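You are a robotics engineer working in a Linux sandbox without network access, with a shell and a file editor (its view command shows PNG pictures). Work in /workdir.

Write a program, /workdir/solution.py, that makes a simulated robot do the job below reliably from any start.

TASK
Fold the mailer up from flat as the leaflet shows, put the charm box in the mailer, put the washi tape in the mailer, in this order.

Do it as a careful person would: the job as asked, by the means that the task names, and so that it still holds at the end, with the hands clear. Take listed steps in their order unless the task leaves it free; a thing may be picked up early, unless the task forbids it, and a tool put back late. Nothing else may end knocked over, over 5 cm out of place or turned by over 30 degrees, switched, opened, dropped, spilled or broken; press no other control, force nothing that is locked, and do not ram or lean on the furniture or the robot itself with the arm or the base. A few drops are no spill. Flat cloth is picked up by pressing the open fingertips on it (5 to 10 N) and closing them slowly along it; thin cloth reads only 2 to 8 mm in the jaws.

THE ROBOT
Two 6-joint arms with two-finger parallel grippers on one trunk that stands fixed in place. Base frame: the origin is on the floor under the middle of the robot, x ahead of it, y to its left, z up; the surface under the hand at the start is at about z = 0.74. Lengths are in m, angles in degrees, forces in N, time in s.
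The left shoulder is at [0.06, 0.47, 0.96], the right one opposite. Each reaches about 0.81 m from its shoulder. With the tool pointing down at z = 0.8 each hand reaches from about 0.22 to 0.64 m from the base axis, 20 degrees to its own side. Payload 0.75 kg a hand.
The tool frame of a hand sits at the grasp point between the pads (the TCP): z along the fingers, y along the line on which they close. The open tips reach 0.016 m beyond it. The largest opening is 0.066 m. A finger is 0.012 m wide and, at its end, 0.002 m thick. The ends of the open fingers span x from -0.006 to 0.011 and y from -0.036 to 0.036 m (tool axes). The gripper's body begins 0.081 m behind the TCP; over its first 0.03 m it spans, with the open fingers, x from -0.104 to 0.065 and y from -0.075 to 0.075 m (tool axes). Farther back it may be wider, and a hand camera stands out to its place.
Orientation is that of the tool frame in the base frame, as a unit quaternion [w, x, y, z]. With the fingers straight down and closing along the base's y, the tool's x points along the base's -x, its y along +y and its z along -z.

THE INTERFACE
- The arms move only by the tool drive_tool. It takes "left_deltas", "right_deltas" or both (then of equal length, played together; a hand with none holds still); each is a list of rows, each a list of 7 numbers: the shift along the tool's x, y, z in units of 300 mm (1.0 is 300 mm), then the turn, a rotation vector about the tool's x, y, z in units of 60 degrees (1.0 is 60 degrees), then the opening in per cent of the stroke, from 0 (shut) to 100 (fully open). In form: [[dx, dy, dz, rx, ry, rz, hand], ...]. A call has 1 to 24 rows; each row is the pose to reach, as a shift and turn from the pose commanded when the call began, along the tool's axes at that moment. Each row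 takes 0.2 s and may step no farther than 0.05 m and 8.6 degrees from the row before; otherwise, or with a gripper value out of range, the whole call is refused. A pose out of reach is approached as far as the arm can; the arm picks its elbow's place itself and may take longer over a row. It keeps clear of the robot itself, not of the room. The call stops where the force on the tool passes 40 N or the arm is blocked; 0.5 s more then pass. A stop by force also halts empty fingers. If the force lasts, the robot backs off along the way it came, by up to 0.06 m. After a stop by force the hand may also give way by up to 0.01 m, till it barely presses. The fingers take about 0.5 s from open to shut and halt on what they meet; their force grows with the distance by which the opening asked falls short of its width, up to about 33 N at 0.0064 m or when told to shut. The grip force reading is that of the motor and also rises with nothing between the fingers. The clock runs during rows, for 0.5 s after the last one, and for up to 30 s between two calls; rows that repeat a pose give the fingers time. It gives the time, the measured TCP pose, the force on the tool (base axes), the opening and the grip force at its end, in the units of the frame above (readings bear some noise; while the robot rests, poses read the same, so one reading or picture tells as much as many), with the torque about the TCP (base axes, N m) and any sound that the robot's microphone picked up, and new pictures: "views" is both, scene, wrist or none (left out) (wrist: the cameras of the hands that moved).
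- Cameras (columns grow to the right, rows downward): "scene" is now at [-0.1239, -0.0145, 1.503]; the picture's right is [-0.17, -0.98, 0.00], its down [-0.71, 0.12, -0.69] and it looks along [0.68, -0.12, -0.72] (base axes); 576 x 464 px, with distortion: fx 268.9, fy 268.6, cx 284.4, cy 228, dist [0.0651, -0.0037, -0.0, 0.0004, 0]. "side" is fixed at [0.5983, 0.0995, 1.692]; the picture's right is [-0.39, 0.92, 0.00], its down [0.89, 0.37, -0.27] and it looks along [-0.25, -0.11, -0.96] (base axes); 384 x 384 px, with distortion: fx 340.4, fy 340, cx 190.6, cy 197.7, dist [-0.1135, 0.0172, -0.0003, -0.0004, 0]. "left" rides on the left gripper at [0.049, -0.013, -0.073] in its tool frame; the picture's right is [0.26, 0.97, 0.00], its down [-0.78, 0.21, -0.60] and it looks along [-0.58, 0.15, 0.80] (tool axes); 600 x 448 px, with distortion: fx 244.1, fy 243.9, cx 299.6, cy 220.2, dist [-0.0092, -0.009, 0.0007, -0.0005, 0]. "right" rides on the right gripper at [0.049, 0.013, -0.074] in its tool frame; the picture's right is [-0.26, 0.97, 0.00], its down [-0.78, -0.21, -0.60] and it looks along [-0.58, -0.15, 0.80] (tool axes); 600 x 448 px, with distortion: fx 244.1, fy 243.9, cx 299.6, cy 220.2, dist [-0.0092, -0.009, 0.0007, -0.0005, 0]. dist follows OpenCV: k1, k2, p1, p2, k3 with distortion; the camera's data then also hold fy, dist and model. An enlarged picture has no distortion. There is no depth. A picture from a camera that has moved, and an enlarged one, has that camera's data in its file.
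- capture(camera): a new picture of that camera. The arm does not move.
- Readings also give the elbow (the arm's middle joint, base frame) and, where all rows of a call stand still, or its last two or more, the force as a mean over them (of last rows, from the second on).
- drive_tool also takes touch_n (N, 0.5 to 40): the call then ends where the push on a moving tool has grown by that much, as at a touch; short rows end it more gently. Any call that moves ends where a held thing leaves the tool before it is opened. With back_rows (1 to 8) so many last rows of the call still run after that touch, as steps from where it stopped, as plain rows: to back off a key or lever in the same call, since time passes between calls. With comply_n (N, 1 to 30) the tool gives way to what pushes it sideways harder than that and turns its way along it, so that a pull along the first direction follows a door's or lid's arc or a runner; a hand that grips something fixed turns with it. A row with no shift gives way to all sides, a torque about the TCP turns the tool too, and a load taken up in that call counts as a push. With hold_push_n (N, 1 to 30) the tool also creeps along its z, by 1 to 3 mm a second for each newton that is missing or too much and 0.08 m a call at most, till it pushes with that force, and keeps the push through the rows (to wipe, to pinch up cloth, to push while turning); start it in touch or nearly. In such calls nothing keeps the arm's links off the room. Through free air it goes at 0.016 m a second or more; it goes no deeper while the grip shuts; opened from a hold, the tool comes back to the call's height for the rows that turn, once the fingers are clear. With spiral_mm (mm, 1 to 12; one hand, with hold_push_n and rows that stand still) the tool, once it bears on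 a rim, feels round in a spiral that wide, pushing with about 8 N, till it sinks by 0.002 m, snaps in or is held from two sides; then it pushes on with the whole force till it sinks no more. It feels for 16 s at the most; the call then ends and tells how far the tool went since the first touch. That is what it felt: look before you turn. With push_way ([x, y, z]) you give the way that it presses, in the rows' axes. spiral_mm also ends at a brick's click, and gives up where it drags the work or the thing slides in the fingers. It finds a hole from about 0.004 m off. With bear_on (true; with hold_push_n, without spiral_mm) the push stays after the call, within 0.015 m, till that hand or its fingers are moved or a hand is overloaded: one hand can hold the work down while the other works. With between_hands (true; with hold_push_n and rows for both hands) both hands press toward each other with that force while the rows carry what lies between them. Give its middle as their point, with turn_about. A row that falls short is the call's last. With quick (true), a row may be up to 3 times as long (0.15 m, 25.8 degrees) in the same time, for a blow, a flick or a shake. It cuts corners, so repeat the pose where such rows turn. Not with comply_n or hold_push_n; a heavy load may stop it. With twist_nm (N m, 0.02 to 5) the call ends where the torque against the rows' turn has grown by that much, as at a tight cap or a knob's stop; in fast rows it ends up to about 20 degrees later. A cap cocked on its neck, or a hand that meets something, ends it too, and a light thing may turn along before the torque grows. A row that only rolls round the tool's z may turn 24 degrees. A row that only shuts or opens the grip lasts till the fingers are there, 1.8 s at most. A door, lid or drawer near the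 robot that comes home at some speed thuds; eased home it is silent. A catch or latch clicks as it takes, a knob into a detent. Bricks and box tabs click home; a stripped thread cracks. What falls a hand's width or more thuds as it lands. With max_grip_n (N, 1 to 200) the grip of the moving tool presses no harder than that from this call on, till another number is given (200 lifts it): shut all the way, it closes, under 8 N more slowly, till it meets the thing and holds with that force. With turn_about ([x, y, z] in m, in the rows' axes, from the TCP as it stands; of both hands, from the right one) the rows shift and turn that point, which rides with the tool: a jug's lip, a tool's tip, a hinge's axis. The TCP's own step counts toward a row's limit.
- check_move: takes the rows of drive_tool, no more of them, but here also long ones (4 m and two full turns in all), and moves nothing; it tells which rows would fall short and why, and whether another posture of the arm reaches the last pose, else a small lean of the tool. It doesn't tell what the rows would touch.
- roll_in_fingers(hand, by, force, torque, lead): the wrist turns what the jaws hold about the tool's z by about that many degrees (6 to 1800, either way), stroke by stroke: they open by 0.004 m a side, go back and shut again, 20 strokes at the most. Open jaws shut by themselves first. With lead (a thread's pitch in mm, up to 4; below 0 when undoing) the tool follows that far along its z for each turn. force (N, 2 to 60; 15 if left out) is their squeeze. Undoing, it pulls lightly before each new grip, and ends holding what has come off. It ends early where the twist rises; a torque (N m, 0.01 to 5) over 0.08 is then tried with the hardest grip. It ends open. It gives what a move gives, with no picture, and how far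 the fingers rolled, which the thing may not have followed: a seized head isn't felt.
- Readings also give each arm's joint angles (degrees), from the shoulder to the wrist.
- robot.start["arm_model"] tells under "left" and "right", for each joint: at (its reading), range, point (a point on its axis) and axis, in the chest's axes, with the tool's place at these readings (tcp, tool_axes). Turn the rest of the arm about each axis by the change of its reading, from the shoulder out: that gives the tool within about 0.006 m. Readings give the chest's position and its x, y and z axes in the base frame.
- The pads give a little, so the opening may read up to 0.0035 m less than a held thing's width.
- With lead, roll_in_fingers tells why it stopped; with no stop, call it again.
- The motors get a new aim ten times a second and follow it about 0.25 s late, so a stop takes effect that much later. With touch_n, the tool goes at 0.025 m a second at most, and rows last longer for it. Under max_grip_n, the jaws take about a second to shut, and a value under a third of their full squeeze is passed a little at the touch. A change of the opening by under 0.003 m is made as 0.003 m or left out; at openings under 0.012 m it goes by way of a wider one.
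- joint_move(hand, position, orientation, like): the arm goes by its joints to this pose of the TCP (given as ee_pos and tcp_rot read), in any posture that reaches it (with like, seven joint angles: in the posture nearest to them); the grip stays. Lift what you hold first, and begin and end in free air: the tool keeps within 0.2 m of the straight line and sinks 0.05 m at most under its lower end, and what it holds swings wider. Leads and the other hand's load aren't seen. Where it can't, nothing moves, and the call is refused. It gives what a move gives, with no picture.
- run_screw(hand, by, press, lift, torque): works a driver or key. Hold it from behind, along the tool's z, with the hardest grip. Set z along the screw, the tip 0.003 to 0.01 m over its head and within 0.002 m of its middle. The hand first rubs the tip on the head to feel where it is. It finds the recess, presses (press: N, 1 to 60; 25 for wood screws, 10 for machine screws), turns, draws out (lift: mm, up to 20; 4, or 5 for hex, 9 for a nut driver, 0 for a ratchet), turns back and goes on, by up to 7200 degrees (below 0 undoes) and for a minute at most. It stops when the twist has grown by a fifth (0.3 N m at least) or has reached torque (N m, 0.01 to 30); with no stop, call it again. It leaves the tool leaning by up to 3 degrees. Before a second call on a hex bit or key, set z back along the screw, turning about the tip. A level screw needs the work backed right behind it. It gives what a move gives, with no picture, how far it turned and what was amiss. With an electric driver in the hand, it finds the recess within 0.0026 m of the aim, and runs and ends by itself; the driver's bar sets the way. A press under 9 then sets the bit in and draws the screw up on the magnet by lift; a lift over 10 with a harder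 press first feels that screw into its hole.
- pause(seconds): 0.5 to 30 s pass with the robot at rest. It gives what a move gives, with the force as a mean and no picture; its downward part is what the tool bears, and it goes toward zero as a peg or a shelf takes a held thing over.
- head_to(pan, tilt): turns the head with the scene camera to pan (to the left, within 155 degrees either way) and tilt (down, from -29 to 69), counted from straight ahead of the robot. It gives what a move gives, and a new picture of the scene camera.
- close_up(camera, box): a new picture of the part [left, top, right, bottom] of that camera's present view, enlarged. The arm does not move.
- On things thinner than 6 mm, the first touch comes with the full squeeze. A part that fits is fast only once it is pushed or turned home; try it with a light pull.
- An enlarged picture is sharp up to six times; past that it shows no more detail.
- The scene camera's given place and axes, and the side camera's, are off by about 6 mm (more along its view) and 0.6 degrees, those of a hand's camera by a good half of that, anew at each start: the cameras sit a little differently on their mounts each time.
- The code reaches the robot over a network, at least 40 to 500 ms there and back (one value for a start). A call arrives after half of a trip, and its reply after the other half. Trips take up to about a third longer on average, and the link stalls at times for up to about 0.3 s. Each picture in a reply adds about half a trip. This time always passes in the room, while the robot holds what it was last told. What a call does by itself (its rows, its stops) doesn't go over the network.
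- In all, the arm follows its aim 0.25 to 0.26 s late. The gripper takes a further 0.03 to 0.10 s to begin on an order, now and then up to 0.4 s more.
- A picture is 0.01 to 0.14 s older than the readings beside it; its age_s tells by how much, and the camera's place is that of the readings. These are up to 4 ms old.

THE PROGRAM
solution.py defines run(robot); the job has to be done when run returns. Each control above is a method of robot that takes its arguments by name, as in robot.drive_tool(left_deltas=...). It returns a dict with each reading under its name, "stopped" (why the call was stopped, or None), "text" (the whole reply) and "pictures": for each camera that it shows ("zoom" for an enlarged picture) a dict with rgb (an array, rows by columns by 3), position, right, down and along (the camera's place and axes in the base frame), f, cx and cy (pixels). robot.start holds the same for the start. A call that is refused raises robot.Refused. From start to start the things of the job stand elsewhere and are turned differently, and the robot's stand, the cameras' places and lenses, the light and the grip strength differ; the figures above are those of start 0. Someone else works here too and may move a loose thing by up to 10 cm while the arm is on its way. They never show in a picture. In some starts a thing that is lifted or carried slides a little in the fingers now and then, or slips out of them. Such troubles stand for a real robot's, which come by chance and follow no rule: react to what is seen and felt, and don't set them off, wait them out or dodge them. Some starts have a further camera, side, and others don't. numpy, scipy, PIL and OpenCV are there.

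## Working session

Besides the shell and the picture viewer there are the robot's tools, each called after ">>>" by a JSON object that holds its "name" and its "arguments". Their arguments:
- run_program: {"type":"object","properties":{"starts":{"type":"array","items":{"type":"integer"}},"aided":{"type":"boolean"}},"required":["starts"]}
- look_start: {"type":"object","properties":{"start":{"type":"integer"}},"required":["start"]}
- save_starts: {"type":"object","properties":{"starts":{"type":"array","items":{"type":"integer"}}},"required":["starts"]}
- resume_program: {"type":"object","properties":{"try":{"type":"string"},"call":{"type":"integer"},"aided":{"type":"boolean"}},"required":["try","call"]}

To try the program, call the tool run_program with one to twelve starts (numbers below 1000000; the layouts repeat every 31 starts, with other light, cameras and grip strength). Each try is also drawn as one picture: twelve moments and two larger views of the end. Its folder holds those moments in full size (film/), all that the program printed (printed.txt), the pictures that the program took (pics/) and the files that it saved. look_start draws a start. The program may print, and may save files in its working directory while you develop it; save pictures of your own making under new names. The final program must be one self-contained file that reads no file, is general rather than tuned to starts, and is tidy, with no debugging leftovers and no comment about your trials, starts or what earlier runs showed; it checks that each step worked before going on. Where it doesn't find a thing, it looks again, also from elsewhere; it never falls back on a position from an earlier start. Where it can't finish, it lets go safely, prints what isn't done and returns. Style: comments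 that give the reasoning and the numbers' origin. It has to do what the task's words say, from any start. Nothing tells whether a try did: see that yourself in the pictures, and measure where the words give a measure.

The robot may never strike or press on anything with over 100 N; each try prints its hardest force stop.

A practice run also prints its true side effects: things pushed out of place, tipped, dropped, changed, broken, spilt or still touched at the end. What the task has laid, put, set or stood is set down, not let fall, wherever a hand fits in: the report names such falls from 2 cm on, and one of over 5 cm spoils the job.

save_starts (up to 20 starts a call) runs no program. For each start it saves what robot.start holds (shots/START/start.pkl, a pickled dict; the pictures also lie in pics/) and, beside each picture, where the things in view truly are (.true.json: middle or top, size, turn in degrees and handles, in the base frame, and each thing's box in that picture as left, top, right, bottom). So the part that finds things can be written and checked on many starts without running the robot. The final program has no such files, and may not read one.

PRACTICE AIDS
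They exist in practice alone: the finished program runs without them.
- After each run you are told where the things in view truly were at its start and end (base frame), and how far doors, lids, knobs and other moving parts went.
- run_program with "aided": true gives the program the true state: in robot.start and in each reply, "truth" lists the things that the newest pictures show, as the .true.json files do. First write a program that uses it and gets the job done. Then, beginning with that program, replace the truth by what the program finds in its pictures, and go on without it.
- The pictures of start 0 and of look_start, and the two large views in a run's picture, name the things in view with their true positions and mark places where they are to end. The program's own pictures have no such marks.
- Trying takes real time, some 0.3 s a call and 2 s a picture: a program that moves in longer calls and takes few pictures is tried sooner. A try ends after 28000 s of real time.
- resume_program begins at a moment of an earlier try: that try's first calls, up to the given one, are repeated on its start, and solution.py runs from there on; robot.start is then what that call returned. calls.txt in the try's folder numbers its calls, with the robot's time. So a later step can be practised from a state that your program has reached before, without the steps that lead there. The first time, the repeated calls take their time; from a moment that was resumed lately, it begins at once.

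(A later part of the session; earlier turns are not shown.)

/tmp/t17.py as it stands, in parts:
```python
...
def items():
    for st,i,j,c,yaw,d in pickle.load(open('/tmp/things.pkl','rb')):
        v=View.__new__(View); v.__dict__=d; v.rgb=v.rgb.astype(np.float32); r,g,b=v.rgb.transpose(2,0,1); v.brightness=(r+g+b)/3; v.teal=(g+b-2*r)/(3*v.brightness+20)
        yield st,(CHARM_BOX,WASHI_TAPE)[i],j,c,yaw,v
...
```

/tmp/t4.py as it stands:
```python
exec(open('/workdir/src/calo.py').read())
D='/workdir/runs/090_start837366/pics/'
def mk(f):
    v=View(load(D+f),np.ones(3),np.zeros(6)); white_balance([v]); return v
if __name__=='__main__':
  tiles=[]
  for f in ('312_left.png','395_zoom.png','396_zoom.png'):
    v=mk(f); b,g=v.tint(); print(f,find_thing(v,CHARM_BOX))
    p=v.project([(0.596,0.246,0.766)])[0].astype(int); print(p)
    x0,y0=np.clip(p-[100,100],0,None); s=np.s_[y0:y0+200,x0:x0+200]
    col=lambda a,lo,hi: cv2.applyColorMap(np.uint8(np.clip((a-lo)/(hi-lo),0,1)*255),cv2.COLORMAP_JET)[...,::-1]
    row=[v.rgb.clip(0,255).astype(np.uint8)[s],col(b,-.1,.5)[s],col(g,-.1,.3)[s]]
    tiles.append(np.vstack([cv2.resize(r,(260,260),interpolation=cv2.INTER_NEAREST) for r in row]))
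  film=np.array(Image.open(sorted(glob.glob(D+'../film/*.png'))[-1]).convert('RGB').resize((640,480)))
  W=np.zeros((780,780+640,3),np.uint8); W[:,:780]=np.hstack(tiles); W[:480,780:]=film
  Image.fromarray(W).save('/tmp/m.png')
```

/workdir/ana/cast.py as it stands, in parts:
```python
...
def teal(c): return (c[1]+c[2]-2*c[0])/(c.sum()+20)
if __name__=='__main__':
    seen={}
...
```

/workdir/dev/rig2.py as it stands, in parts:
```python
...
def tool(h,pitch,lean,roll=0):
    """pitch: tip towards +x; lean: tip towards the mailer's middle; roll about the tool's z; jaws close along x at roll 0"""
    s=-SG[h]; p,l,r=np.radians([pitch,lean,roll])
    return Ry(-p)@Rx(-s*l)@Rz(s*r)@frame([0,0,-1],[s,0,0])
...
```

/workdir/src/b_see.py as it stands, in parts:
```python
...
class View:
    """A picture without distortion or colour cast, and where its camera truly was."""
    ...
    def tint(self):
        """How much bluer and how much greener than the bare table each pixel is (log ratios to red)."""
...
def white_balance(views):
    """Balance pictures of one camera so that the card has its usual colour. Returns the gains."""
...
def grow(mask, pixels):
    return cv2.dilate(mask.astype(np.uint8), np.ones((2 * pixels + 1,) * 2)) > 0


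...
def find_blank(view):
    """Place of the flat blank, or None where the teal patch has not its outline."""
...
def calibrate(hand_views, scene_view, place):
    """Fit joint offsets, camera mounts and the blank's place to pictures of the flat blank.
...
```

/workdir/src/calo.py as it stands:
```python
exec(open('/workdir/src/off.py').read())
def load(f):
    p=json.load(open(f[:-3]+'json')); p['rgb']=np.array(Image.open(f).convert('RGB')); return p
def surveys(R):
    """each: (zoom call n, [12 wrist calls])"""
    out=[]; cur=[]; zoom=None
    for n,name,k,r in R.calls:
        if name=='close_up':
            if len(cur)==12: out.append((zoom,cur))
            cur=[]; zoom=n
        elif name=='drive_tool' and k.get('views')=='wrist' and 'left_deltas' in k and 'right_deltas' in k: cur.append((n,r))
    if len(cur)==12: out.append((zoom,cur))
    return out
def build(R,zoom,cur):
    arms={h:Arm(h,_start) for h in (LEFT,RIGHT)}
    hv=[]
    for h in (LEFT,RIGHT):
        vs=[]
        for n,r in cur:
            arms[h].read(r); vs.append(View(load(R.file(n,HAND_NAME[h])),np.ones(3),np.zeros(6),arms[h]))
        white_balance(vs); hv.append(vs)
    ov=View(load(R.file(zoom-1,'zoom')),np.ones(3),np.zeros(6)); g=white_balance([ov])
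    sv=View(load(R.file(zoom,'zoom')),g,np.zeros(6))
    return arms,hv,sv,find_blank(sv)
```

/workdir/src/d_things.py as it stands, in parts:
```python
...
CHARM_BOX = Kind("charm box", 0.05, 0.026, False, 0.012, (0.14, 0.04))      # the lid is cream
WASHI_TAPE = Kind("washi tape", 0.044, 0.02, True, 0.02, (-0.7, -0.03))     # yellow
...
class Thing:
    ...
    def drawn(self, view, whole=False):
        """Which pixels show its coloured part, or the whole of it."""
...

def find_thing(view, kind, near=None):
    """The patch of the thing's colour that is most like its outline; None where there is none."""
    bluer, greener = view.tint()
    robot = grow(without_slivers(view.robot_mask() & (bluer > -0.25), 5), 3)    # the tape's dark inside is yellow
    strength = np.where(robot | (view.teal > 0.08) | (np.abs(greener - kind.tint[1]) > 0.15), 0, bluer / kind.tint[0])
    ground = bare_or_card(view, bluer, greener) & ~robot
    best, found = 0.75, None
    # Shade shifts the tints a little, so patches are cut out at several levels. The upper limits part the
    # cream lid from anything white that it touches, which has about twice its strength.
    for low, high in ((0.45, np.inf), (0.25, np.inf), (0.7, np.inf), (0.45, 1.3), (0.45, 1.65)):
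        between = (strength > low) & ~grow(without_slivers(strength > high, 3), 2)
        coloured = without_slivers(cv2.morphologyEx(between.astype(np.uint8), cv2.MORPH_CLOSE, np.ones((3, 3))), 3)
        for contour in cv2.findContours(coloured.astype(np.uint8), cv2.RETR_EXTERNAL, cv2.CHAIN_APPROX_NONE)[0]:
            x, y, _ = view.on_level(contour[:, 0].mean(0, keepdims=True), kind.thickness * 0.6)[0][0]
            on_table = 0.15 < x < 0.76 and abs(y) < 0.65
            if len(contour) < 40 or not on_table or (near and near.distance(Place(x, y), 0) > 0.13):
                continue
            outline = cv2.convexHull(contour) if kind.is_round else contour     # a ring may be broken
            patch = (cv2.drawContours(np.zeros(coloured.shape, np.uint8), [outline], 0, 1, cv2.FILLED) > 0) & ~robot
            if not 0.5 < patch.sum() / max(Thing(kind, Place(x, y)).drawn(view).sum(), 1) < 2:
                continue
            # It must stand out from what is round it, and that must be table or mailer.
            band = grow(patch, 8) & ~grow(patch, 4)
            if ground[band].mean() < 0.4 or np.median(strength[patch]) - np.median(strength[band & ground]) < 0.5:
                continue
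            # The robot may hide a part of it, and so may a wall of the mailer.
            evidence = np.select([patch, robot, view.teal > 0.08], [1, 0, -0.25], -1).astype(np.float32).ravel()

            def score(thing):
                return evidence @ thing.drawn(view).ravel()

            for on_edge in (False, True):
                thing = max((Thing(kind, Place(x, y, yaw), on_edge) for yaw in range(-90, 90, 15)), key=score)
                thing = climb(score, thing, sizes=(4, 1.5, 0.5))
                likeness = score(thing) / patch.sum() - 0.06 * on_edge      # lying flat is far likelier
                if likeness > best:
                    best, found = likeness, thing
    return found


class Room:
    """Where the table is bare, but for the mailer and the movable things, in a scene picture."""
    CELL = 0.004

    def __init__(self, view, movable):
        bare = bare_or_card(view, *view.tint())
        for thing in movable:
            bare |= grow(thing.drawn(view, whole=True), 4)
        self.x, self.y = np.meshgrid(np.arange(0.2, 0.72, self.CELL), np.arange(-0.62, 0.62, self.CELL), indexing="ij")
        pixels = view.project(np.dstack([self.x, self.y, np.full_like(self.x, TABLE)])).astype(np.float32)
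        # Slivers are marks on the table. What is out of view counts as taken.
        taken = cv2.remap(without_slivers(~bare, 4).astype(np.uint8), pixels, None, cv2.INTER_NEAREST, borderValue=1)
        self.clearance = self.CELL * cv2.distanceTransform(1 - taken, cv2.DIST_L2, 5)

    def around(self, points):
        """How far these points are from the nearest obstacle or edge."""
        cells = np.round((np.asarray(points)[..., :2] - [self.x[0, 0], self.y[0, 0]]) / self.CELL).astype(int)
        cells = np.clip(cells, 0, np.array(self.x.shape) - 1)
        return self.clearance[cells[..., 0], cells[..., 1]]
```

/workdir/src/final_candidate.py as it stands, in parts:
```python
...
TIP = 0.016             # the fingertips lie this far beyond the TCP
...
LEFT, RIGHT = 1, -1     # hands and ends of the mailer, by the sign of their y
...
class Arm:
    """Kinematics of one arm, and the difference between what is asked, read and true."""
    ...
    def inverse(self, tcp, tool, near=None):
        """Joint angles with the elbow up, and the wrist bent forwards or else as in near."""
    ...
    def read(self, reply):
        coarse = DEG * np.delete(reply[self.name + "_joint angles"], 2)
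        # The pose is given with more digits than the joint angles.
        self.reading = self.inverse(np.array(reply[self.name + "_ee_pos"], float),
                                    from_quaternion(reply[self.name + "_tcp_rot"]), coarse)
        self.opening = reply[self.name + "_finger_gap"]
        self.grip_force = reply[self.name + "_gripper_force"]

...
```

View /tmp/m.png

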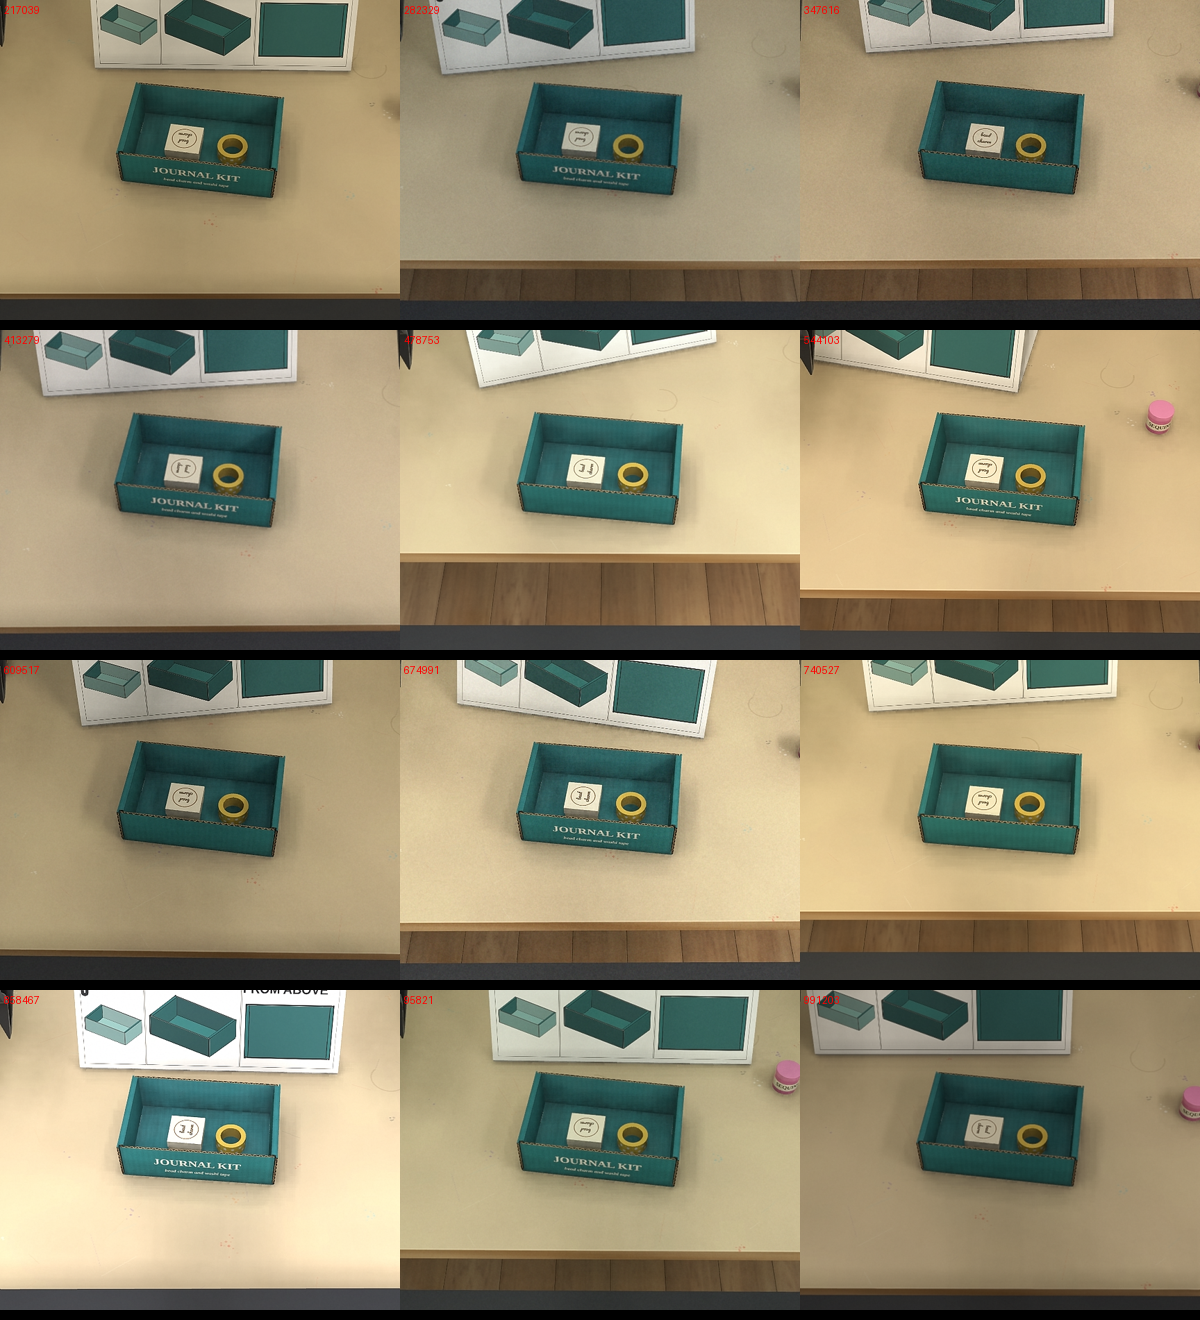

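```bash
cat > /tmp/t10.py <<'E'
exec(open('/workdir/src/calo.py').read())
import sys
def show(D,fs,kind,out):
    tiles=[]
    for f in fs:
        v=View(load(D+f),np.ones(3),np.zeros(6)); 
        try: white_balance([v])
        except Exception as e: print(e)
        th=find_thing(v,kind); print(f,th and (np.round(th.place.point,4),round(th.place.yaw,1),th.on_edge))
        im=np.array(Image.open(D+f).convert('RGB'))
        if th: cv2.drawContours(im,cv2.findContours(th.drawn(v),cv2.RETR_EXTERNAL,cv2.CHAIN_APPROX_NONE)[0],-1,(255,0,0),1)
        cv2.putText(im,f,(5,20),0,.7,(255,0,0),2)
        tiles.append(cv2.resize(im,(450,336)))
    while len(tiles)%4: tiles.append(tiles[0]*0)
    Image.fromarray(np.vstack([np.hstack(tiles[i:i+4]) for i in range(0,len(tiles),4)])).save(out)
show('/workdir/runs/093_start740527/pics/',[f'{n}_left.png' for n in (309,319,329,340,310,320,330,341)],CHARM_BOX,'/tmp/m.png')
E
python3 -W ignore /tmp/t10.py; cd /workdir/src; cat e_eyes.py; sed -n 1,110p b_see.py
```

```text
309_left.png None
319_left.png None
329_left.png None
340_left.png None
310_left.png None
320_left.png None
330_left.png None
341_left.png None


# ---------------------------------------------------------------- looking

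BASE = Place()
HANDS_UP = ((0.4, 0.25), (0.35, 0.45), (0.3, 0.2))     # x and outward y; each hides other parts of the table
# Postures for the calibration pictures, spread like those of the folds: the fingertips' x and
# outward y from the blank's middle, their height, and the hand's turn. Inner and outer ones
# alternate, so that with the right hand one step ahead the two stay apart.
SURVEY = [(-0.05, 0.21, 0.16, jaws_along, 25, 0), (-0.06, 0.12, 0.10, jaws_along, 10, 10),
          (-0.07, 0.21, 0.10, jaws_along, 40, 5), (-0.02, 0.10, 0.09, jaws_along, 35, 5),
          (-0.07, 0.22, 0.09, jaws_along, 5, 0), (0.03, 0.14, 0.10, jaws_along, 45, -10),
          (0.04, 0.21, 0.09, jaws_across, 0, 10), (0.06, 0.13, 0.10, jaws_across, 25, -12),
          (0.00, 0.20, 0.18, jaws_across, 5, 0), (0.00, 0.10, 0.09, jaws_across, 15, 0),
          (-0.06, 0.20, 0.10, jaws_across, 25, 8), (-0.04, 0.13, 0.12, jaws_across, 10, -10)]


class Eyes:
    """Takes the pictures, and keeps what they last showed of the mailer."""

    def __init__(self, rig):
        self.rig = rig
        self.scene_error = np.zeros(6)
        self.gains = dict.fromkeys(("scene", "left", "right"), np.ones(3))
        self.mailer = None
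        # The head stays like this from here on, so that one correction serves all its pictures.
        picture = rig.note(rig.robot.head_to(pan=0, tilt=55))["pictures"]["scene"]
        self.scene = View(picture, self.gains["scene"], self.scene_error)

    def zoom(self, middle, half_x, half_y):
        """An enlarged scene picture of the table round that place."""
        corners = self.scene.project([(middle.x + x, middle.y + y, TABLE)
                                      for x in (-half_x, half_x) for y in (-half_y, half_y)])
        low, high = np.clip([corners.min(0), corners.max(0)], 0, self.scene.size - 1).astype(int)
        reply = self.rig.note(self.rig.robot.close_up(camera="scene", box=np.r_[low, high].tolist()))
        return View(reply["pictures"]["zoom"], self.gains["scene"], self.scene_error)

    def from_hands(self, place, paths):
        """Move the hands and take their cameras' pictures there."""
        pictures = self.rig.move(place, paths, step=0.04, wait=1, views="wrist")["pictures"]
        return [View(pictures[arm.name], self.gains[arm.name], arm.mount, arm) for arm in map(self.rig.arms.get, paths)]

    def raise_hands(self, x=0.4, y=0.25):
        """Both hands so high that the scene camera sees the table under them."""
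        self.rig.move(BASE, {hand: [Aim((x, y * hand, 0.27), jaws_along(hand, 10), STROKE, swing=True)]
                             for hand in (LEFT, RIGHT)}, step=0.04)

    def overview(self):
        return self.zoom(Place(0.45, 0), 0.3, 0.5)

    def see_blank(self):
        """A scene picture of the flat blank, and its place."""
        for x, y in HANDS_UP:
            self.raise_hands(x, y)
            view = self.overview()
            self.gains["scene"] = white_balance([view])
            place = teal_patch(view)
            view = place and self.zoom(place, 0.24, 0.3)
            place = view and find_blank(view)
            if place:
                return view, place
        raise GiveUp("no flat mailer is to be seen")

    def survey(self, place):
        """Each hand's pictures of the blank, from all the postures."""
        middle = Place(np.clip(place.x, 0.42, 0.46), np.clip(place.y, -0.04, 0.04))
        pairs = []
        for i in range(len(SURVEY)):
            paths = {}
            for hand in (LEFT, RIGHT):
                x, y, z, jaws, lean, pitch = SURVEY[(i + (hand == RIGHT)) % len(SURVEY)]
                paths[hand] = [Aim((x, y * hand, z), jaws(hand, lean, pitch), STROKE, swing=True)]
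            pairs.append(self.from_hands(middle, paths))
        hand_views = list(zip(*pairs))
        for views in hand_views:
            self.gains[views[0].arm.name] = white_balance(views)
        return hand_views

    def calibrate(self):
        """Correct arms and cameras by pictures of the blank, which must lie still meanwhile."""
        _, last = self.see_blank()
        # A good fit puts nearly all of each picture's border on the outline. Poor pictures may allow less.
        for needed in (0.9, 0.9, 0.8, 0.7):
            hand_views = self.survey(last)
            before, (view, last) = last, self.see_blank()
            if last.distance(before) > 0.004:
                continue
            error, place, shares = calibrate(hand_views, view, last)
            if np.percentile(shares, 10) > needed:
                self.scene_error = error
                self.scene.locate(error)
                self.mailer = Mailer(place, dict.fromkeys(CREASES, 0.0))
                for arm in self.rig.arms.values():
                    arm.q = arm.q + arm.offset
                return
            for arm in self.rig.arms.values():
                arm.offset, arm.mount = np.zeros(6), np.zeros(6)
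        raise GiveUp("the pictures of the flat mailer do not agree")

    def look(self, outcomes=()):
        """Fit the mailer anew. Each outcome gives angles that the creases worked on may now have.

        From the head a lying and a standing long wall look much alike, so the hands look
        along the mailer from both ends as well.
        """
        creases = [crease for crease in CREASES if crease[0] == "wall" or any(crease in each for each in outcomes)]
        guesses = [self.mailer] + [self.mailer.folded(outcome) for outcome in outcomes]
        for attempt in range(4):
            place = self.mailer.place
            station = Place(np.clip(place.x, 0.36, 0.52), np.clip(place.y, -0.1, 0.1), np.clip(place.yaw, -15, 15))
            views = self.from_hands(station, {
                hand: [Aim((0, 0.2 * hand, 0.14 + 0.02 * attempt), jaws_across(hand, 20, 10), STROKE, swing=True)]
                for hand in (LEFT, RIGHT)})
            self.mailer, wrong = fit_mailer([self.zoom(place, 0.17, 0.27)] + views, guesses, creases)
            if wrong < 0.02 and self.mailer.place.distance(place) < 0.06:
                return
            guesses = [Mailer(self.mailer.place, guess.folds) for guess in guesses] + [self.mailer]
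            if wrong >= 0.02:
                creases = list(CREASES)
        if wrong > 0.1:
            raise GiveUp("the mailer's shape cannot be made out")

    def glance(self):
        """The mailer in a new scene picture, its folds taken as they were."""
        return fit_mailer([self.zoom(self.mailer.place, 0.17, 0.27)], [self.mailer])[0]

    def confirm(self, tolerance=0.006):
        """A last glance before a hand comes down on the mailer, as someone may have moved it."""
        if self.glance().place.distance(self.mailer.place) > tolerance:
            raise Moved("the mailer has been moved")

    def locate(self):
        """Follow the finished mailer to wherever it is now."""
        for _ in range(4):
            last, self.mailer = self.mailer, self.glance()
            if self.mailer.place.distance(last.place) < 0.02:
                break
        return self.mailer

    def search(self):
        """Pictures of the table from ever more places. Only a hand can see behind the mailer's walls."""
        for x, y in HANDS_UP:
            self.raise_hands(x, y)
            yield self.overview()
            for middle in (0.35, -0.35, 0):
                yield self.zoom(Place(0.45, middle), 0.3, 0.3)
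        place = self.mailer.place
        for hand in (LEFT, RIGHT):
            # The hand's camera looks forwards, so the hand stays on the near side of what it is to see.
            for x, y in ((place.x - 0.04, place.y * hand), (0.3, 0.3), (0.42, 0.3), (0.42, 0.48), (0.5, 0.1)):
                yield from self.from_hands(BASE, {hand: [
                    Aim((x, y * hand, 0.18), jaws_along(hand, 15, -10), STROKE, swing=True)]})
            self.raise_hands()

    def find(self, kind):
        for view in self.search():
            thing = find_thing(view, kind)
            if thing and not view.arm:
                thing = find_thing(self.zoom(thing.place, 0.15, 0.2), kind, thing.place)
            if thing:
                if view.arm:
                    self.raise_hands()
                return thing
        raise GiveUp(f"the {kind.name} is not to be seen")

# ---------------------------------------------------------------- pictures

CARD_COLOUR = np.array([62, 124, 120])      # red, green and blue, in a camera without a cast


class View:
    """A picture without distortion or colour cast, and where its camera truly was."""

    def __init__(self, picture, gains, error, arm=None):
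        self.lens = np.array([[picture["f"], 0, picture["cx"]],
                              [0, picture.get("fy", picture["f"]), picture["cy"]], [0, 0, 1.0]])
        rgb = np.ascontiguousarray(picture["rgb"], np.uint8)
        if picture.get("dist") is not None:
            rgb = cv2.undistort(rgb, self.lens, np.array(picture["dist"], float))
        self.raw = cv2.GaussianBlur(rgb.astype(np.float32), (0, 0), 0.7)
        self.size = np.array(rgb.shape[1::-1])
        self.balance(gains)
        self.arm, self.reading = arm, arm and arm.reading
        tcp, tool = arm.forward(arm.reading) if arm else (np.zeros(3), np.eye(3))
        self.given_origin = tool.T @ (np.array(picture["position"], float) - tcp)
        self.given_axes = tool.T @ np.column_stack([picture["right"], picture["down"], picture["along"]])
        self.locate(error)

    def balance(self, gains):
        """Take out the colour cast, given the camera's gains for red, green and blue."""
        self.rgb = self.raw * np.float32(gains)
        # Red is the first to be overexposed, and only on pale things. They all have about the table's red to green.
        burnt = self.raw[..., 0] > 248
        self.rgb[burnt, 0] = np.maximum(self.rgb[burnt, 0], 1.12 * self.rgb[burnt, 1])
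        red, green, blue = self.rgb.transpose(2, 0, 1)
        self.brightness = (red + green + blue) / 3
        # This is about 0.4 on the card, 0 on the robot and -0.15 on the table.
        self.teal = (green + blue - 2 * red) / (3 * self.brightness + 20)

    def locate(self, error):
        """Place the camera, given the shift and turn by which it sits off on its mount."""
        self.tcp, self.tool = self.arm.forward(self.reading + self.arm.offset) if self.arm else (0, np.eye(3))
        self.origin = self.tcp + self.tool @ (self.given_origin + error[:3])
        self.axes = self.tool @ turn(error[3:]) @ self.given_axes

    def project(self, points):
        seen = (np.asarray(points) - self.origin) @ self.axes @ self.lens.T
        return seen[..., :2] / np.maximum(seen[..., 2:], 1e-3)

    def on_level(self, pixels, height):
        """The points that these pixels show at that height over the table, and their depths."""
        rays = np.c_[pixels, np.ones(len(pixels))] @ np.linalg.inv(self.lens).T @ self.axes.T
        depth = (TABLE + height - self.origin[2]) / np.minimum(rays[:, 2], -0.02)
        return self.origin + rays * depth[:, None], depth

    def robot_mask(self):
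        """The robot: a fifth as bright as the table, colourless, and broader than a card's edge."""
        dark = (self.brightness < 0.45 * np.percentile(self.brightness, 85)) & (self.teal < 0.15)
        return without_slivers(dark, 5)

    def tint(self):
        """How much bluer and how much greener than the bare table each pixel is (log ratios to red)."""
        logs = np.log(cv2.GaussianBlur(self.rgb, (0, 0), 1) + 4)
        tint = logs[..., [2, 1]] - logs[..., :1]
        rows, columns = np.nonzero((self.teal < 0.05) & ~grow(self.robot_mask(), 3))
        x, y, _ = self.on_level(np.c_[columns, rows], 0)[0].T
        on_table = (np.abs(x - 0.48) < 0.2) & (np.abs(y) < 0.55)
        if on_table.sum() > 1000:
            rows, columns = rows[on_table], columns[on_table]
        return (tint - np.median(tint[rows, columns], axis=0)).transpose(2, 0, 1)

    def card_border(self, place, count):
        """Points, finer than a pixel, where the flat blank ends other than behind the robot."""
        _, labels = cv2.connectedComponents((self.teal > 0.25).astype(np.uint8))
        rows, columns = np.nonzero(labels)
        at = np.abs(place.from_base(self.on_level(np.c_[columns, rows], CARD)[0]))
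        # Patches that lie mostly beside the blank are the leaflet's drawings.
        on_blank = np.bincount(labels[rows, columns], np.where((at[:, 0] < 0.135) & (at[:, 1] < 0.25), 1, -2), 1) > 0
        usable = grow(on_blank[labels], 3) & ~grow(self.robot_mask(), 4)
        level = self.teal - 0.08        # a pixel that is half card and half table
        points = []
        for dx, dy in ((1, 0), (0, 1)):
            here, there = level[:-1, :-1], level[dy:level.shape[0] - 1 + dy, dx:level.shape[1] - 1 + dx]
            row, column = np.nonzero((here * there < 0) & usable[:-1, :-1])
            part = here[row, column] / (here[row, column] - there[row, column])
            points.append(np.c_[column + dx * part, row + dy * part])
        points = np.vstack(points)
        return points[np.linspace(0, len(points) - 1, min(count, len(points))).astype(int)]


def white_balance(views):
    """Balance pictures of one camera so that the card has its usual colour. Returns the gains."""
    lit = np.vstack([view.raw[view.brightness > 0.45 * np.percentile(view.brightness, 85)] for view in views]) + 1
    # Whatever the cast, this is higher by 1.4 on the card than on grey, and still lower on the table.
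    hue = np.log(lit[:, 1] * lit[:, 2] / lit[:, 0] ** 2)
    gains = CARD_COLOUR / np.median(lit[hue > np.percentile(hue, 98) - 0.7], axis=0)
    gains /= gains.mean()
    for view in views:
        view.balance(gains)
    return gains


def grow(mask, pixels):
    return cv2.dilate(mask.astype(np.uint8), np.ones((2 * pixels + 1,) * 2)) > 0


def without_slivers(mask, pixels):
    return cv2.morphologyEx(mask.astype(np.uint8), cv2.MORPH_OPEN, np.ones((pixels, pixels))) > 0


def fine_pixels(pixels):
    """Pixel positions in sixteenths, as OpenCV draws them with shift=4."""
    return np.round(16 * np.clip(pixels, -1e5, 1e5)).astype(np.int32)
```

View /tmp/m.png

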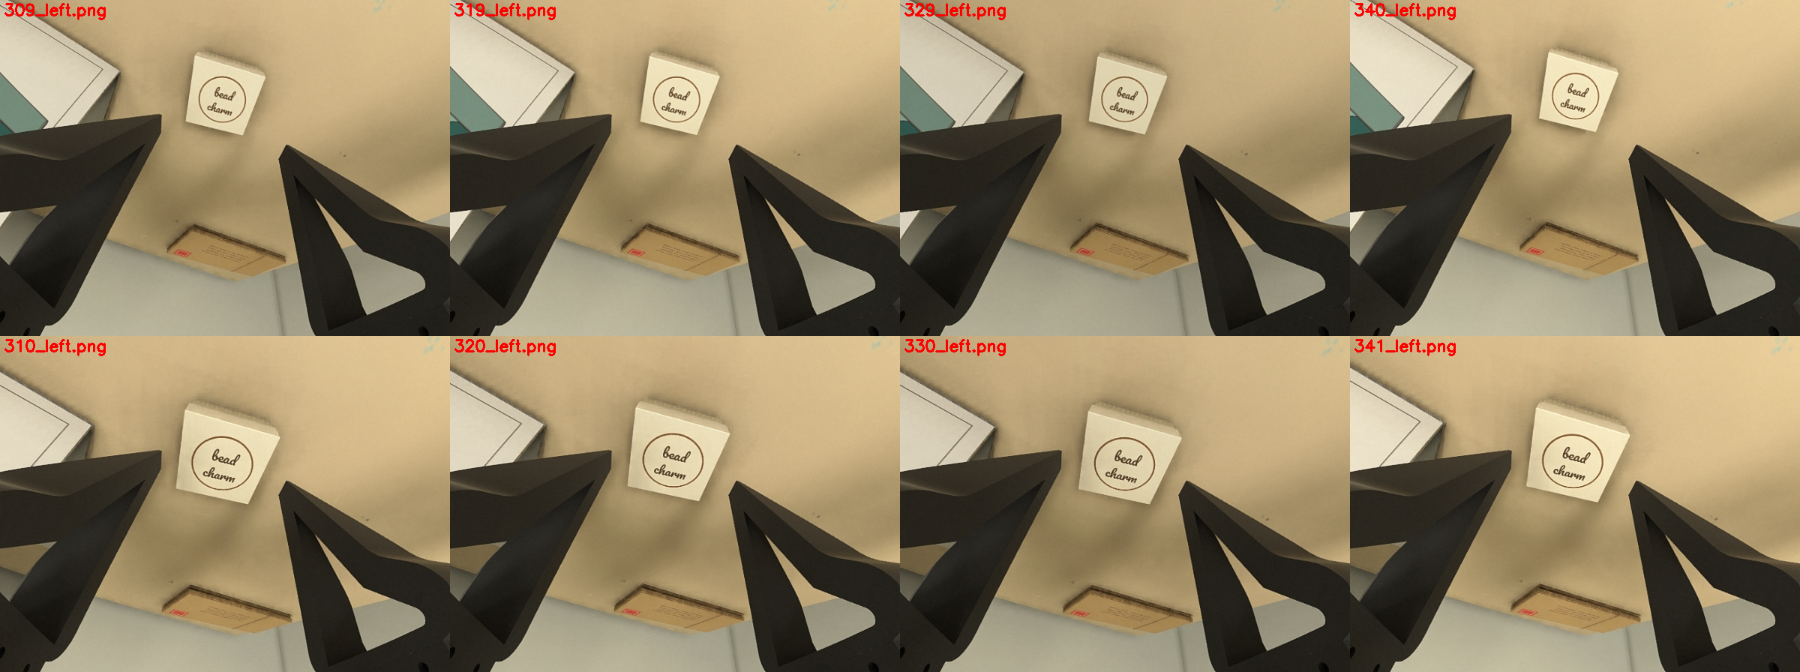

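>>> {"name": "save_starts", "arguments": {"starts": [740527,217039,95821]}}

```text
shots/740527: start.pkl, pics/000_scene.true.json, pics/000_right.true.json, pics/000_left.true.json, pics/000_side.true.json
shots/217039: start.pkl, pics/000_scene.true.json, pics/000_right.true.json, pics/000_left.true.json, pics/000_side.true.json
shots/95821: start.pkl, pics/000_scene.true.json, pics/000_right.true.json, pics/000_left.true.json, pics/000_side.true.json
```

```bash
cat > /tmp/t11.py <<'E'
exec(open('/workdir/src/calo.py').read())
class Re:
    def __init__(s,run,start):
        s.D=f'/workdir/runs/{run}_start{start}/pics/'
        st=pickle.load(open(f'/workdir/shots/{start}/start.pkl','rb'))
        s.arms={h:Arm(h,st) for h in (LEFT,RIGHT)}
        s.mount={}; s.q0={}
        for h,a in s.arms.items():
            v=View(load(s.D+f'000_{a.name}.png'),np.ones(3),np.zeros(6),a); s.mount[h]=(v.given_origin,v.given_axes)
        s.fs=sorted(f for f in os.listdir(s.D) if f.endswith('png'))
        hv=[]; s.gains={}
        for h,a in s.arms.items():
            fs=[f for f in s.fs if a.name in f][1:13]
            vs=[s.view(f,np.ones(3)) for f in fs]; s.gains[h]=white_balance(vs); hv.append(vs)
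        z=[f for f in s.fs if 'zoom' in f and f>fs[-1]][:2]
        g=white_balance([View(load(s.D+z[0]),np.ones(3),np.zeros(6))]); sv=View(load(s.D+z[1]),g,np.zeros(6))
        s.err,s.place,sh=calibrate(hv,sv,find_blank(sv)); print('shares',np.percentile(sh,10))
    def view(s,f,g=None):
        h=LEFT if 'left' in f else RIGHT; a=s.arms[h]; p=load(s.D+f); o,A=s.mount[h]
        R=np.column_stack([p['right'],p['down'],p['along']])@A.T; u,_,vt=np.linalg.svd(R); R=u@vt
        a.reading=a.inverse(np.array(p['position'])-R@o,R)
        return View(p,s.gains[h] if g is None else g,a.mount,a)
    def show(s,fs,kind,out=None):
        tiles=[]
        for f in fs:
            v=s.view(f); th=find_thing(v,kind); print(f,th and (np.round(th.place.point,4),round(th.place.yaw,1),th.on_edge),'tip',np.round(v.tcp+v.tool[:,2]*TIP,4))
            im=v.raw.astype(np.uint8)
            if th: cv2.drawContours(im,cv2.findContours(th.drawn(v),cv2.RETR_EXTERNAL,cv2.CHAIN_APPROX_NONE)[0],-1,(255,0,0),1)
            cv2.putText(im,f,(205,20),0,.6,(255,0,0),2); tiles.append(im[0:300,170:470])
        while len(tiles)%4: tiles.append(tiles[0]*0)
        if out: Image.fromarray(np.vstack([np.hstack(tiles[i:i+4]) for i in range(0,len(tiles),4)])).save(out)
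if __name__=='__main__':
    r=Re('093',740527); r.show([f'{n}_left.png' for n in (309,319,329,340,310,320,330,341)],CHARM_BOX,'/tmp/m.png')
E
sleep 5; python3 -W ignore /tmp/t11.py
```

```text
shares 0.9933333333333333
309_left.png (array([0.6193, 0.2977]), -61.9, False) tip [0.6182 0.2993 0.8223]
319_left.png (array([0.6192, 0.2981]), -61.9, False) tip [0.6199 0.2968 0.8232]
329_left.png (array([0.6193, 0.2978]), -61.9, False) tip [0.6187 0.2974 0.8247]
340_left.png (array([0.6193, 0.298 ]), -61.9, False) tip [0.6209 0.299  0.8251]
310_left.png (array([0.6846, 0.2037]), -85.2, False) tip [0.6197 0.2987 0.78  ]
320_left.png (array([0.6842, 0.2067]), -85.2, False) tip [0.6204 0.299  0.7822]
330_left.png (array([0.6846, 0.2029]), -85.2, False) tip [0.62   0.2969 0.7808]
341_left.png (array([0.6197, 0.298 ]), -61.9, False) tip [0.6202 0.2989 0.7814]
```

View /tmp/m.png

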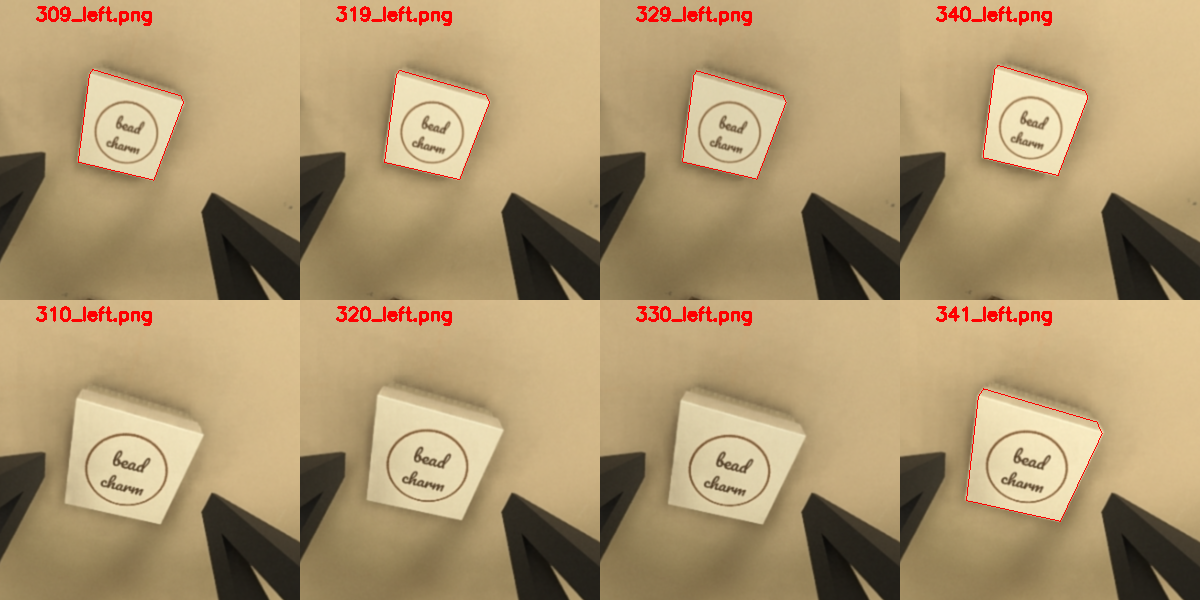

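```bash
cat > /tmp/t12.py <<'E'
__name__='x'; exec(open('/tmp/t11.py').read())
for start in (217039,95821):
    r=Re('093',start)
    hand=[f for f in r.fs[30:] if ('left' in f and f.replace('left','right') not in r.fs) or ('right' in f and f.replace('right','left') not in r.fs)]
    print(start,hand)
    r.show([f for f in hand if 'right' in f],WASHI_TAPE,f'/tmp/m{start}.png')
E
python3 -W ignore /tmp/t12.py
```

```text
shares 1.0
217039 ['334_left.png', '335_left.png', '355_right.png', '356_right.png', '357_right.png', '367_right.png', '368_right.png']
355_right.png (array([ 0.5887, -0.4011]), -84.3, False) tip [ 0.5861 -0.4021  0.8186]
356_right.png None tip [ 0.5833 -0.4031  0.7669]
357_right.png (array([ 0.5185, -0.3936]), -90, False) tip [ 0.5864 -0.4026  0.8172]
367_right.png (array([ 0.5196, -0.3931]), -89.0, False) tip [ 0.519  -0.3943  0.8236]
368_right.png (array([ 0.5194, -0.3931]), -95.7, False) tip [ 0.5193 -0.3944  0.774 ]
shares 0.9933333333333333
95821 ['039_left.png', '041_left.png', '060_right.png', '061_right.png', '347_left.png', '348_left.png', '368_right.png', '369_right.png', '378_right.png', '379_right.png']
060_right.png (array([ 0.5087, -0.2438]), -78.5, False) tip [ 0.5074 -0.2508  0.8215]
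061_right.png (array([ 0.5083, -0.2436]), -57.5, False) tip [ 0.5074 -0.247   0.7728]
368_right.png (array([ 0.4912, -0.3139]), -87.1, False) tip [ 0.4887 -0.3121  0.8238]
369_right.png (array([ 0.4253, -0.2571]), -87.1, False) tip [ 0.4908 -0.3137  0.7715]
378_right.png (array([ 0.4232, -0.2546]), -81.4, False) tip [ 0.4211 -0.2535  0.8233]
379_right.png (array([ 0.4231, -0.2547]), -82.4, False) tip [ 0.4213 -0.2535  0.7742]
```

```bash
cat > /tmp/t13.py <<'E'
__name__='x'; exec(open('/tmp/t11.py').read())
src=open('/workdir/src/d_things.py').read()
fn=src[src.index('def find_thing'):src.index('class Room')]
fn=fn.replace('def find_thing','def find_dbg').replace("                if likeness > best:","                if likeness>0.6: print('    ',low,high,np.round(thing.place.point,3),on_edge,'like %.3f'%likeness,'area',patch.sum(),'drawn',thing.drawn(view).sum(),'ground %.2f'%ground[band].mean(),'str %.2f'%np.median(strength[patch])); DBG.append(patch)\n                if likeness > best:")
exec(fn); DBG=[]
if not os.environ.get('NOMAIN'):
  r=Re('093',740527)
  tiles=[]
  for f in ('309_left.png','310_left.png','341_left.png'):
    print(f); v=r.view(f); DBG.clear(); th=find_dbg(v,CHARM_BOX)
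    im=v.raw.astype(np.uint8)
    for p in DBG: cv2.drawContours(im,cv2.findContours(p.astype(np.uint8),cv2.RETR_EXTERNAL,cv2.CHAIN_APPROX_NONE)[0],-1,(0,0,255),1)
    cv2.drawContours(im,cv2.findContours(th.drawn(v),cv2.RETR_EXTERNAL,cv2.CHAIN_APPROX_NONE)[0],-1,(255,0,0),1)
    b,g=v.tint(); col=cv2.applyColorMap(np.uint8(np.clip(b/.14/2.5,0,1)*255),cv2.COLORMAP_JET)[...,::-1]
    tiles.append(np.vstack([im[:300,:420],col[:300,:420]]))
  Image.fromarray(np.hstack(tiles)).save('/tmp/m.png')
E
python3 -W ignore /tmp/t13.py
```

```text
shares 0.9933333333333333
309_left.png
     0.45 inf [0.619 0.298] False like 0.985 area 8273 drawn 8188 ground 1.00 str 1.28
     0.45 inf [0.613 0.295] True like 0.703 area 8273 drawn 8215 ground 1.00 str 1.28
     0.45 inf [0.687 0.192] False like 0.761 area 16459 drawn 12541 ground 0.50 str 1.88
     0.45 inf [0.682 0.2  ] True like 0.753 area 16459 drawn 13843 ground 0.50 str 1.88
     0.25 inf [0.619 0.298] False like 0.964 area 8508 drawn 8204 ground 1.00 str 1.27
     0.25 inf [0.613 0.295] True like 0.698 area 8508 drawn 8205 ground 1.00 str 1.27
     0.25 inf [0.687 0.192] False like 0.758 area 16540 drawn 12545 ground 0.51 str 1.88
     0.25 inf [0.682 0.198] True like 0.752 area 16540 drawn 13825 ground 0.51 str 1.88
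     0.7 inf [0.62  0.298] False like 0.963 area 7881 drawn 8133 ground 1.00 str 1.29
     0.7 inf [0.613 0.295] True like 0.716 area 7881 drawn 8141 ground 1.00 str 1.29
     0.7 inf [0.687 0.192] False like 0.766 area 16368 drawn 12540 ground 0.50 str 1.88
     0.7 inf [0.683 0.197] True like 0.756 area 16368 drawn 13624 ground 0.50 str 1.88
     0.45 1.65 [0.619 0.298] False like 0.985 area 8273 drawn 8188 ground 1.00 str 1.28
     0.45 1.65 [0.613 0.295] True like 0.703 area 8273 drawn 8215 ground 1.00 str 1.28
310_left.png
     0.45 inf [0.62  0.298] False like 0.976 area 12965 drawn 12682 ground 1.00 str 1.12
     0.45 inf [0.613 0.294] True like 0.719 area 12965 drawn 15279 ground 1.00 str 1.12
     0.45 inf [0.684 0.205] False like 0.985 area 9654 drawn 12359 ground 0.55 str 1.81
     0.45 inf [0.683 0.2  ] True like 0.937 area 9654 drawn 13163 ground 0.55 str 1.81
     0.25 inf [0.619 0.298] False like 0.964 area 13261 drawn 12848 ground 1.00 str 1.12
     0.25 inf [0.613 0.294] True like 0.726 area 13261 drawn 15410 ground 1.00 str 1.12
     0.25 inf [0.684 0.203] False like 0.983 area 9732 drawn 11929 ground 0.55 str 1.81
     0.25 inf [0.682 0.2  ] True like 0.937 area 9732 drawn 13261 ground 0.55 str 1.81
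     0.7 inf [0.621 0.299] False like 0.946 area 11890 drawn 12298 ground 1.00 str 1.14
     0.7 inf [0.613 0.295] True like 0.648 area 11890 drawn 14825 ground 1.00 str 1.14
     0.7 inf [0.685 0.204] False like 0.986 area 9568 drawn 11891 ground 0.54 str 1.81
     0.7 inf [0.683 0.2  ] True like 0.937 area 9568 drawn 13065 ground 0.54 str 1.81
     0.45 1.3 [0.619 0.298] False like 0.837 area 11368 drawn 12702 ground 0.82 str 1.10
     0.45 1.65 [0.62  0.298] False like 0.976 area 12965 drawn 12682 ground 1.00 str 1.12
     0.45 1.65 [0.613 0.294] True like 0.719 area 12965 drawn 15279 ground 1.00 str 1.12
341_left.png
     0.45 inf [0.62  0.298] False like 0.980 area 12792 drawn 12561 ground 1.00 str 1.12
     0.45 inf [0.613 0.294] True like 0.724 area 12792 drawn 14934 ground 1.00 str 1.12
     0.45 inf [0.684 0.207] False like 0.979 area 10201 drawn 13075 ground 0.55 str 1.81
     0.45 inf [0.683 0.199] True like 0.936 area 10201 drawn 12894 ground 0.55 str 1.81
     0.25 inf [0.619 0.298] False like 0.968 area 13104 drawn 12719 ground 1.00 str 1.11
     0.25 inf [0.612 0.294] True like 0.727 area 13104 drawn 15053 ground 1.00 str 1.11
     0.25 inf [0.684 0.207] False like 0.978 area 10277 drawn 13041 ground 0.55 str 1.81
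     0.25 inf [0.683 0.199] True like 0.935 area 10277 drawn 12949 ground 0.55 str 1.81
     0.7 inf [0.621 0.299] False like 0.946 area 11801 drawn 12281 ground 1.00 str 1.14
     0.7 inf [0.614 0.296] True like 0.662 area 11801 drawn 14514 ground 1.00 str 1.14
     0.7 inf [0.684 0.207] False like 0.978 area 10115 drawn 13022 ground 0.55 str 1.81
     0.7 inf [0.683 0.199] True like 0.937 area 10115 drawn 12985 ground 0.55 str 1.81
     0.45 1.3 [0.62  0.298] False like 0.790 area 10663 drawn 12652 ground 0.77 str 1.10
     0.45 1.65 [0.62  0.298] False like 0.980 area 12792 drawn 12561 ground 1.00 str 1.12
     0.45 1.65 [0.613 0.294] True like 0.724 area 12792 drawn 14934 ground 1.00 str 1.12
```

View /tmp/m.png

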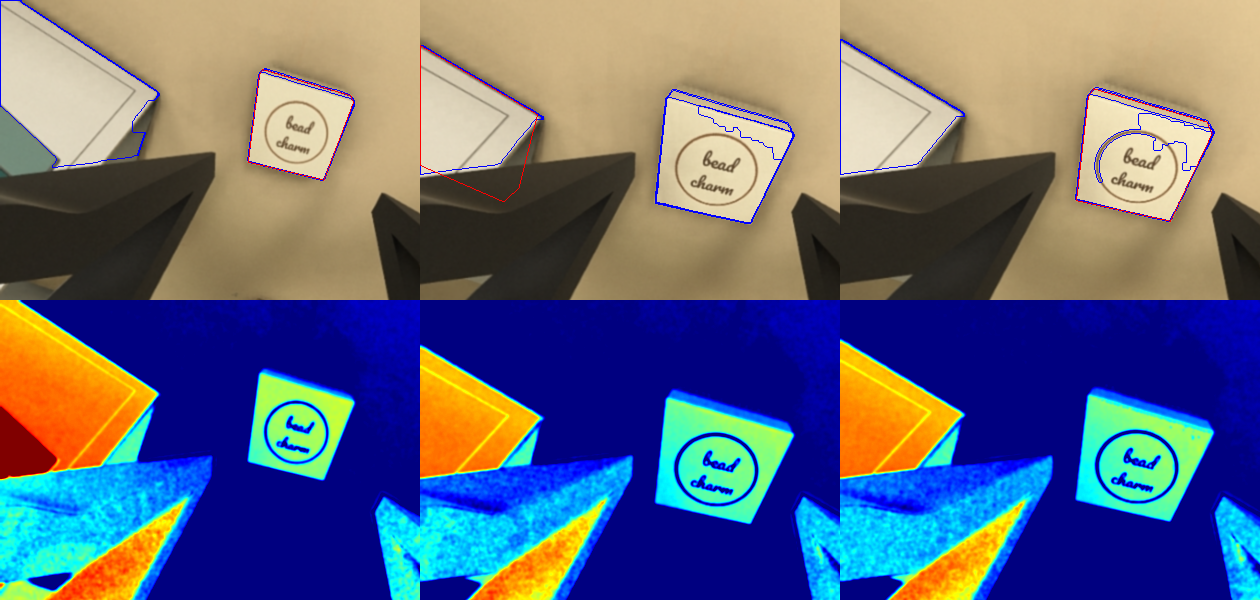

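```bash
cd /workdir/src; cp d_things.py /tmp/d_things_v4.py; grep -l "find_thing" /tmp/t[0-9].py; cat /tmp/t6.py /tmp/t7.py 2>/dev/null | head -50
python3 - <<'E'
s=open('d_things.py').read()
s=s.replace('''    best, found = 0.75, None
''','''    best, found = -np.inf, None
''')
s=s.replace('''            band = grow(patch, 8) & ~grow(patch, 4)
            if ground[band].mean() < 0.4 or np.median(strength[patch]) - np.median(strength[band & ground]) < 0.5:
''','''            band, shade = grow(patch, 8) & ~grow(patch, 4), np.median(strength[patch])
            if ground[band].mean() < 0.4 or shade - np.median(strength[band & ground]) < 0.5:
''')
s=s.replace('''                if likeness > best:
                    best, found = likeness, thing
''','''                merit = likeness - 0.2 * abs(shade - 1)     # a white page's corner can have the lid's outline
                if likeness > 0.75 and merit > best:
                    best, found = merit, thing
''')
open('d_things.py','w').write(s)
E
diff /tmp/d_things_v4.py d_things.py; python3 -W ignore /tmp/t11.py; nproc
```

```text
/tmp/t4.py
/tmp/t5.py
/tmp/t6.py
/tmp/t8.py
/tmp/t9.py
exec(open('/workdir/src/off.py').read())
exec(open('/tmp/old_ft.py').read())
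from multiprocessing import Pool
K={k.name:k for k in (CHARM_BOX,WASHI_TAPE)}
def one(d):
    out=[]; R=Run(os.path.basename(d))
    for f in R.fits:
        if 'kind' not in f or not f['truth']: continue
        tr=[t for t in f['truth'] if t['name']==f['kind']]
        try: v=R.view(f['views'][0])
        except Exception: continue
        near=f['near'] and Place(*f['near'])
        res=[g(v,K[f['kind']],near) for g in (old_find,find_thing)]
        e=[None if r is None else (round(1000*length(r.place.point-tr[0]['centre'][:2]),1) if tr else -1) for r in res]
        out.append((os.path.basename(d),f['views'][0]['n'],f['kind'],*e,*[r and r.on_edge for r in res]))
    return out
ds=[os.path.dirname(f) for f in sorted(glob.glob('/workdir/runs/*/dev.pkl'))]
ds=[d for d in ds if int(os.path.basename(d)[:3]) in (70,74,75,84)]
with Pool(2) as P: A=sum(P.map(one,ds,1),[])
print('\n',len(A),'finds; none old/new',sum(a[3] is None for a in A),sum(a[4] is None for a in A))
for a in A:
    if (a[3] is None)!=(a[4] is None) or (a[3] is not None and (abs(a[3]-a[4])>1.5 or a[5]!=a[6])): print(a)
__name__='x'; exec(open('/tmp/t4.py').read())
v=mk('001_scene.png'); b,g=v.tint()
Image.fromarray(cv2.resize(v.rgb.clip(0,255).astype(np.uint8)[20:220,150:400],None,fx=3,fy=3,interpolation=cv2.INTER_CUBIC)).save('/tmp/m.png')
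62c62
<     best, found = 0.75, None
---
>     best, found = -np.inf, None
78,79c78,79
<             band = grow(patch, 8) & ~grow(patch, 4)
<             if ground[band].mean() < 0.4 or np.median(strength[patch]) - np.median(strength[band & ground]) < 0.5:
---
>             band, shade = grow(patch, 8) & ~grow(patch, 4), np.median(strength[patch])
>             if ground[band].mean() < 0.4 or shade - np.median(strength[band & ground]) < 0.5:
91,92c91,93
<                 if likeness > best:
<                     best, found = likeness, thing
---
>                 merit = likeness - 0.2 * abs(shade - 1)     # a white page's corner can have the lid's outline
>                 if likeness > 0.75 and merit > best:
>                     best, found = merit, thing
shares 0.9933333333333333
309_left.png (array([0.6193, 0.2977]), -61.9, False) tip [0.6182 0.2993 0.8223]
319_left.png (array([0.6192, 0.2981]), -61.9, False) tip [0.6199 0.2968 0.8232]
329_left.png (array([0.6193, 0.2978]), -61.9, False) tip [0.6187 0.2974 0.8247]
340_left.png (array([0.6193, 0.298 ]), -61.9, False) tip [0.6209 0.299  0.8251]
310_left.png (array([0.6198, 0.2978]), -61.9, False) tip [0.6197 0.2987 0.78  ]
320_left.png (array([0.6196, 0.2979]), -61.9, False) tip [0.6204 0.299  0.7822]
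330_left.png (array([0.6196, 0.2977]), -61.9, False) tip [0.62   0.2969 0.7808]
341_left.png (array([0.6197, 0.298 ]), -61.9, False) tip [0.6202 0.2989 0.7814]
2
```

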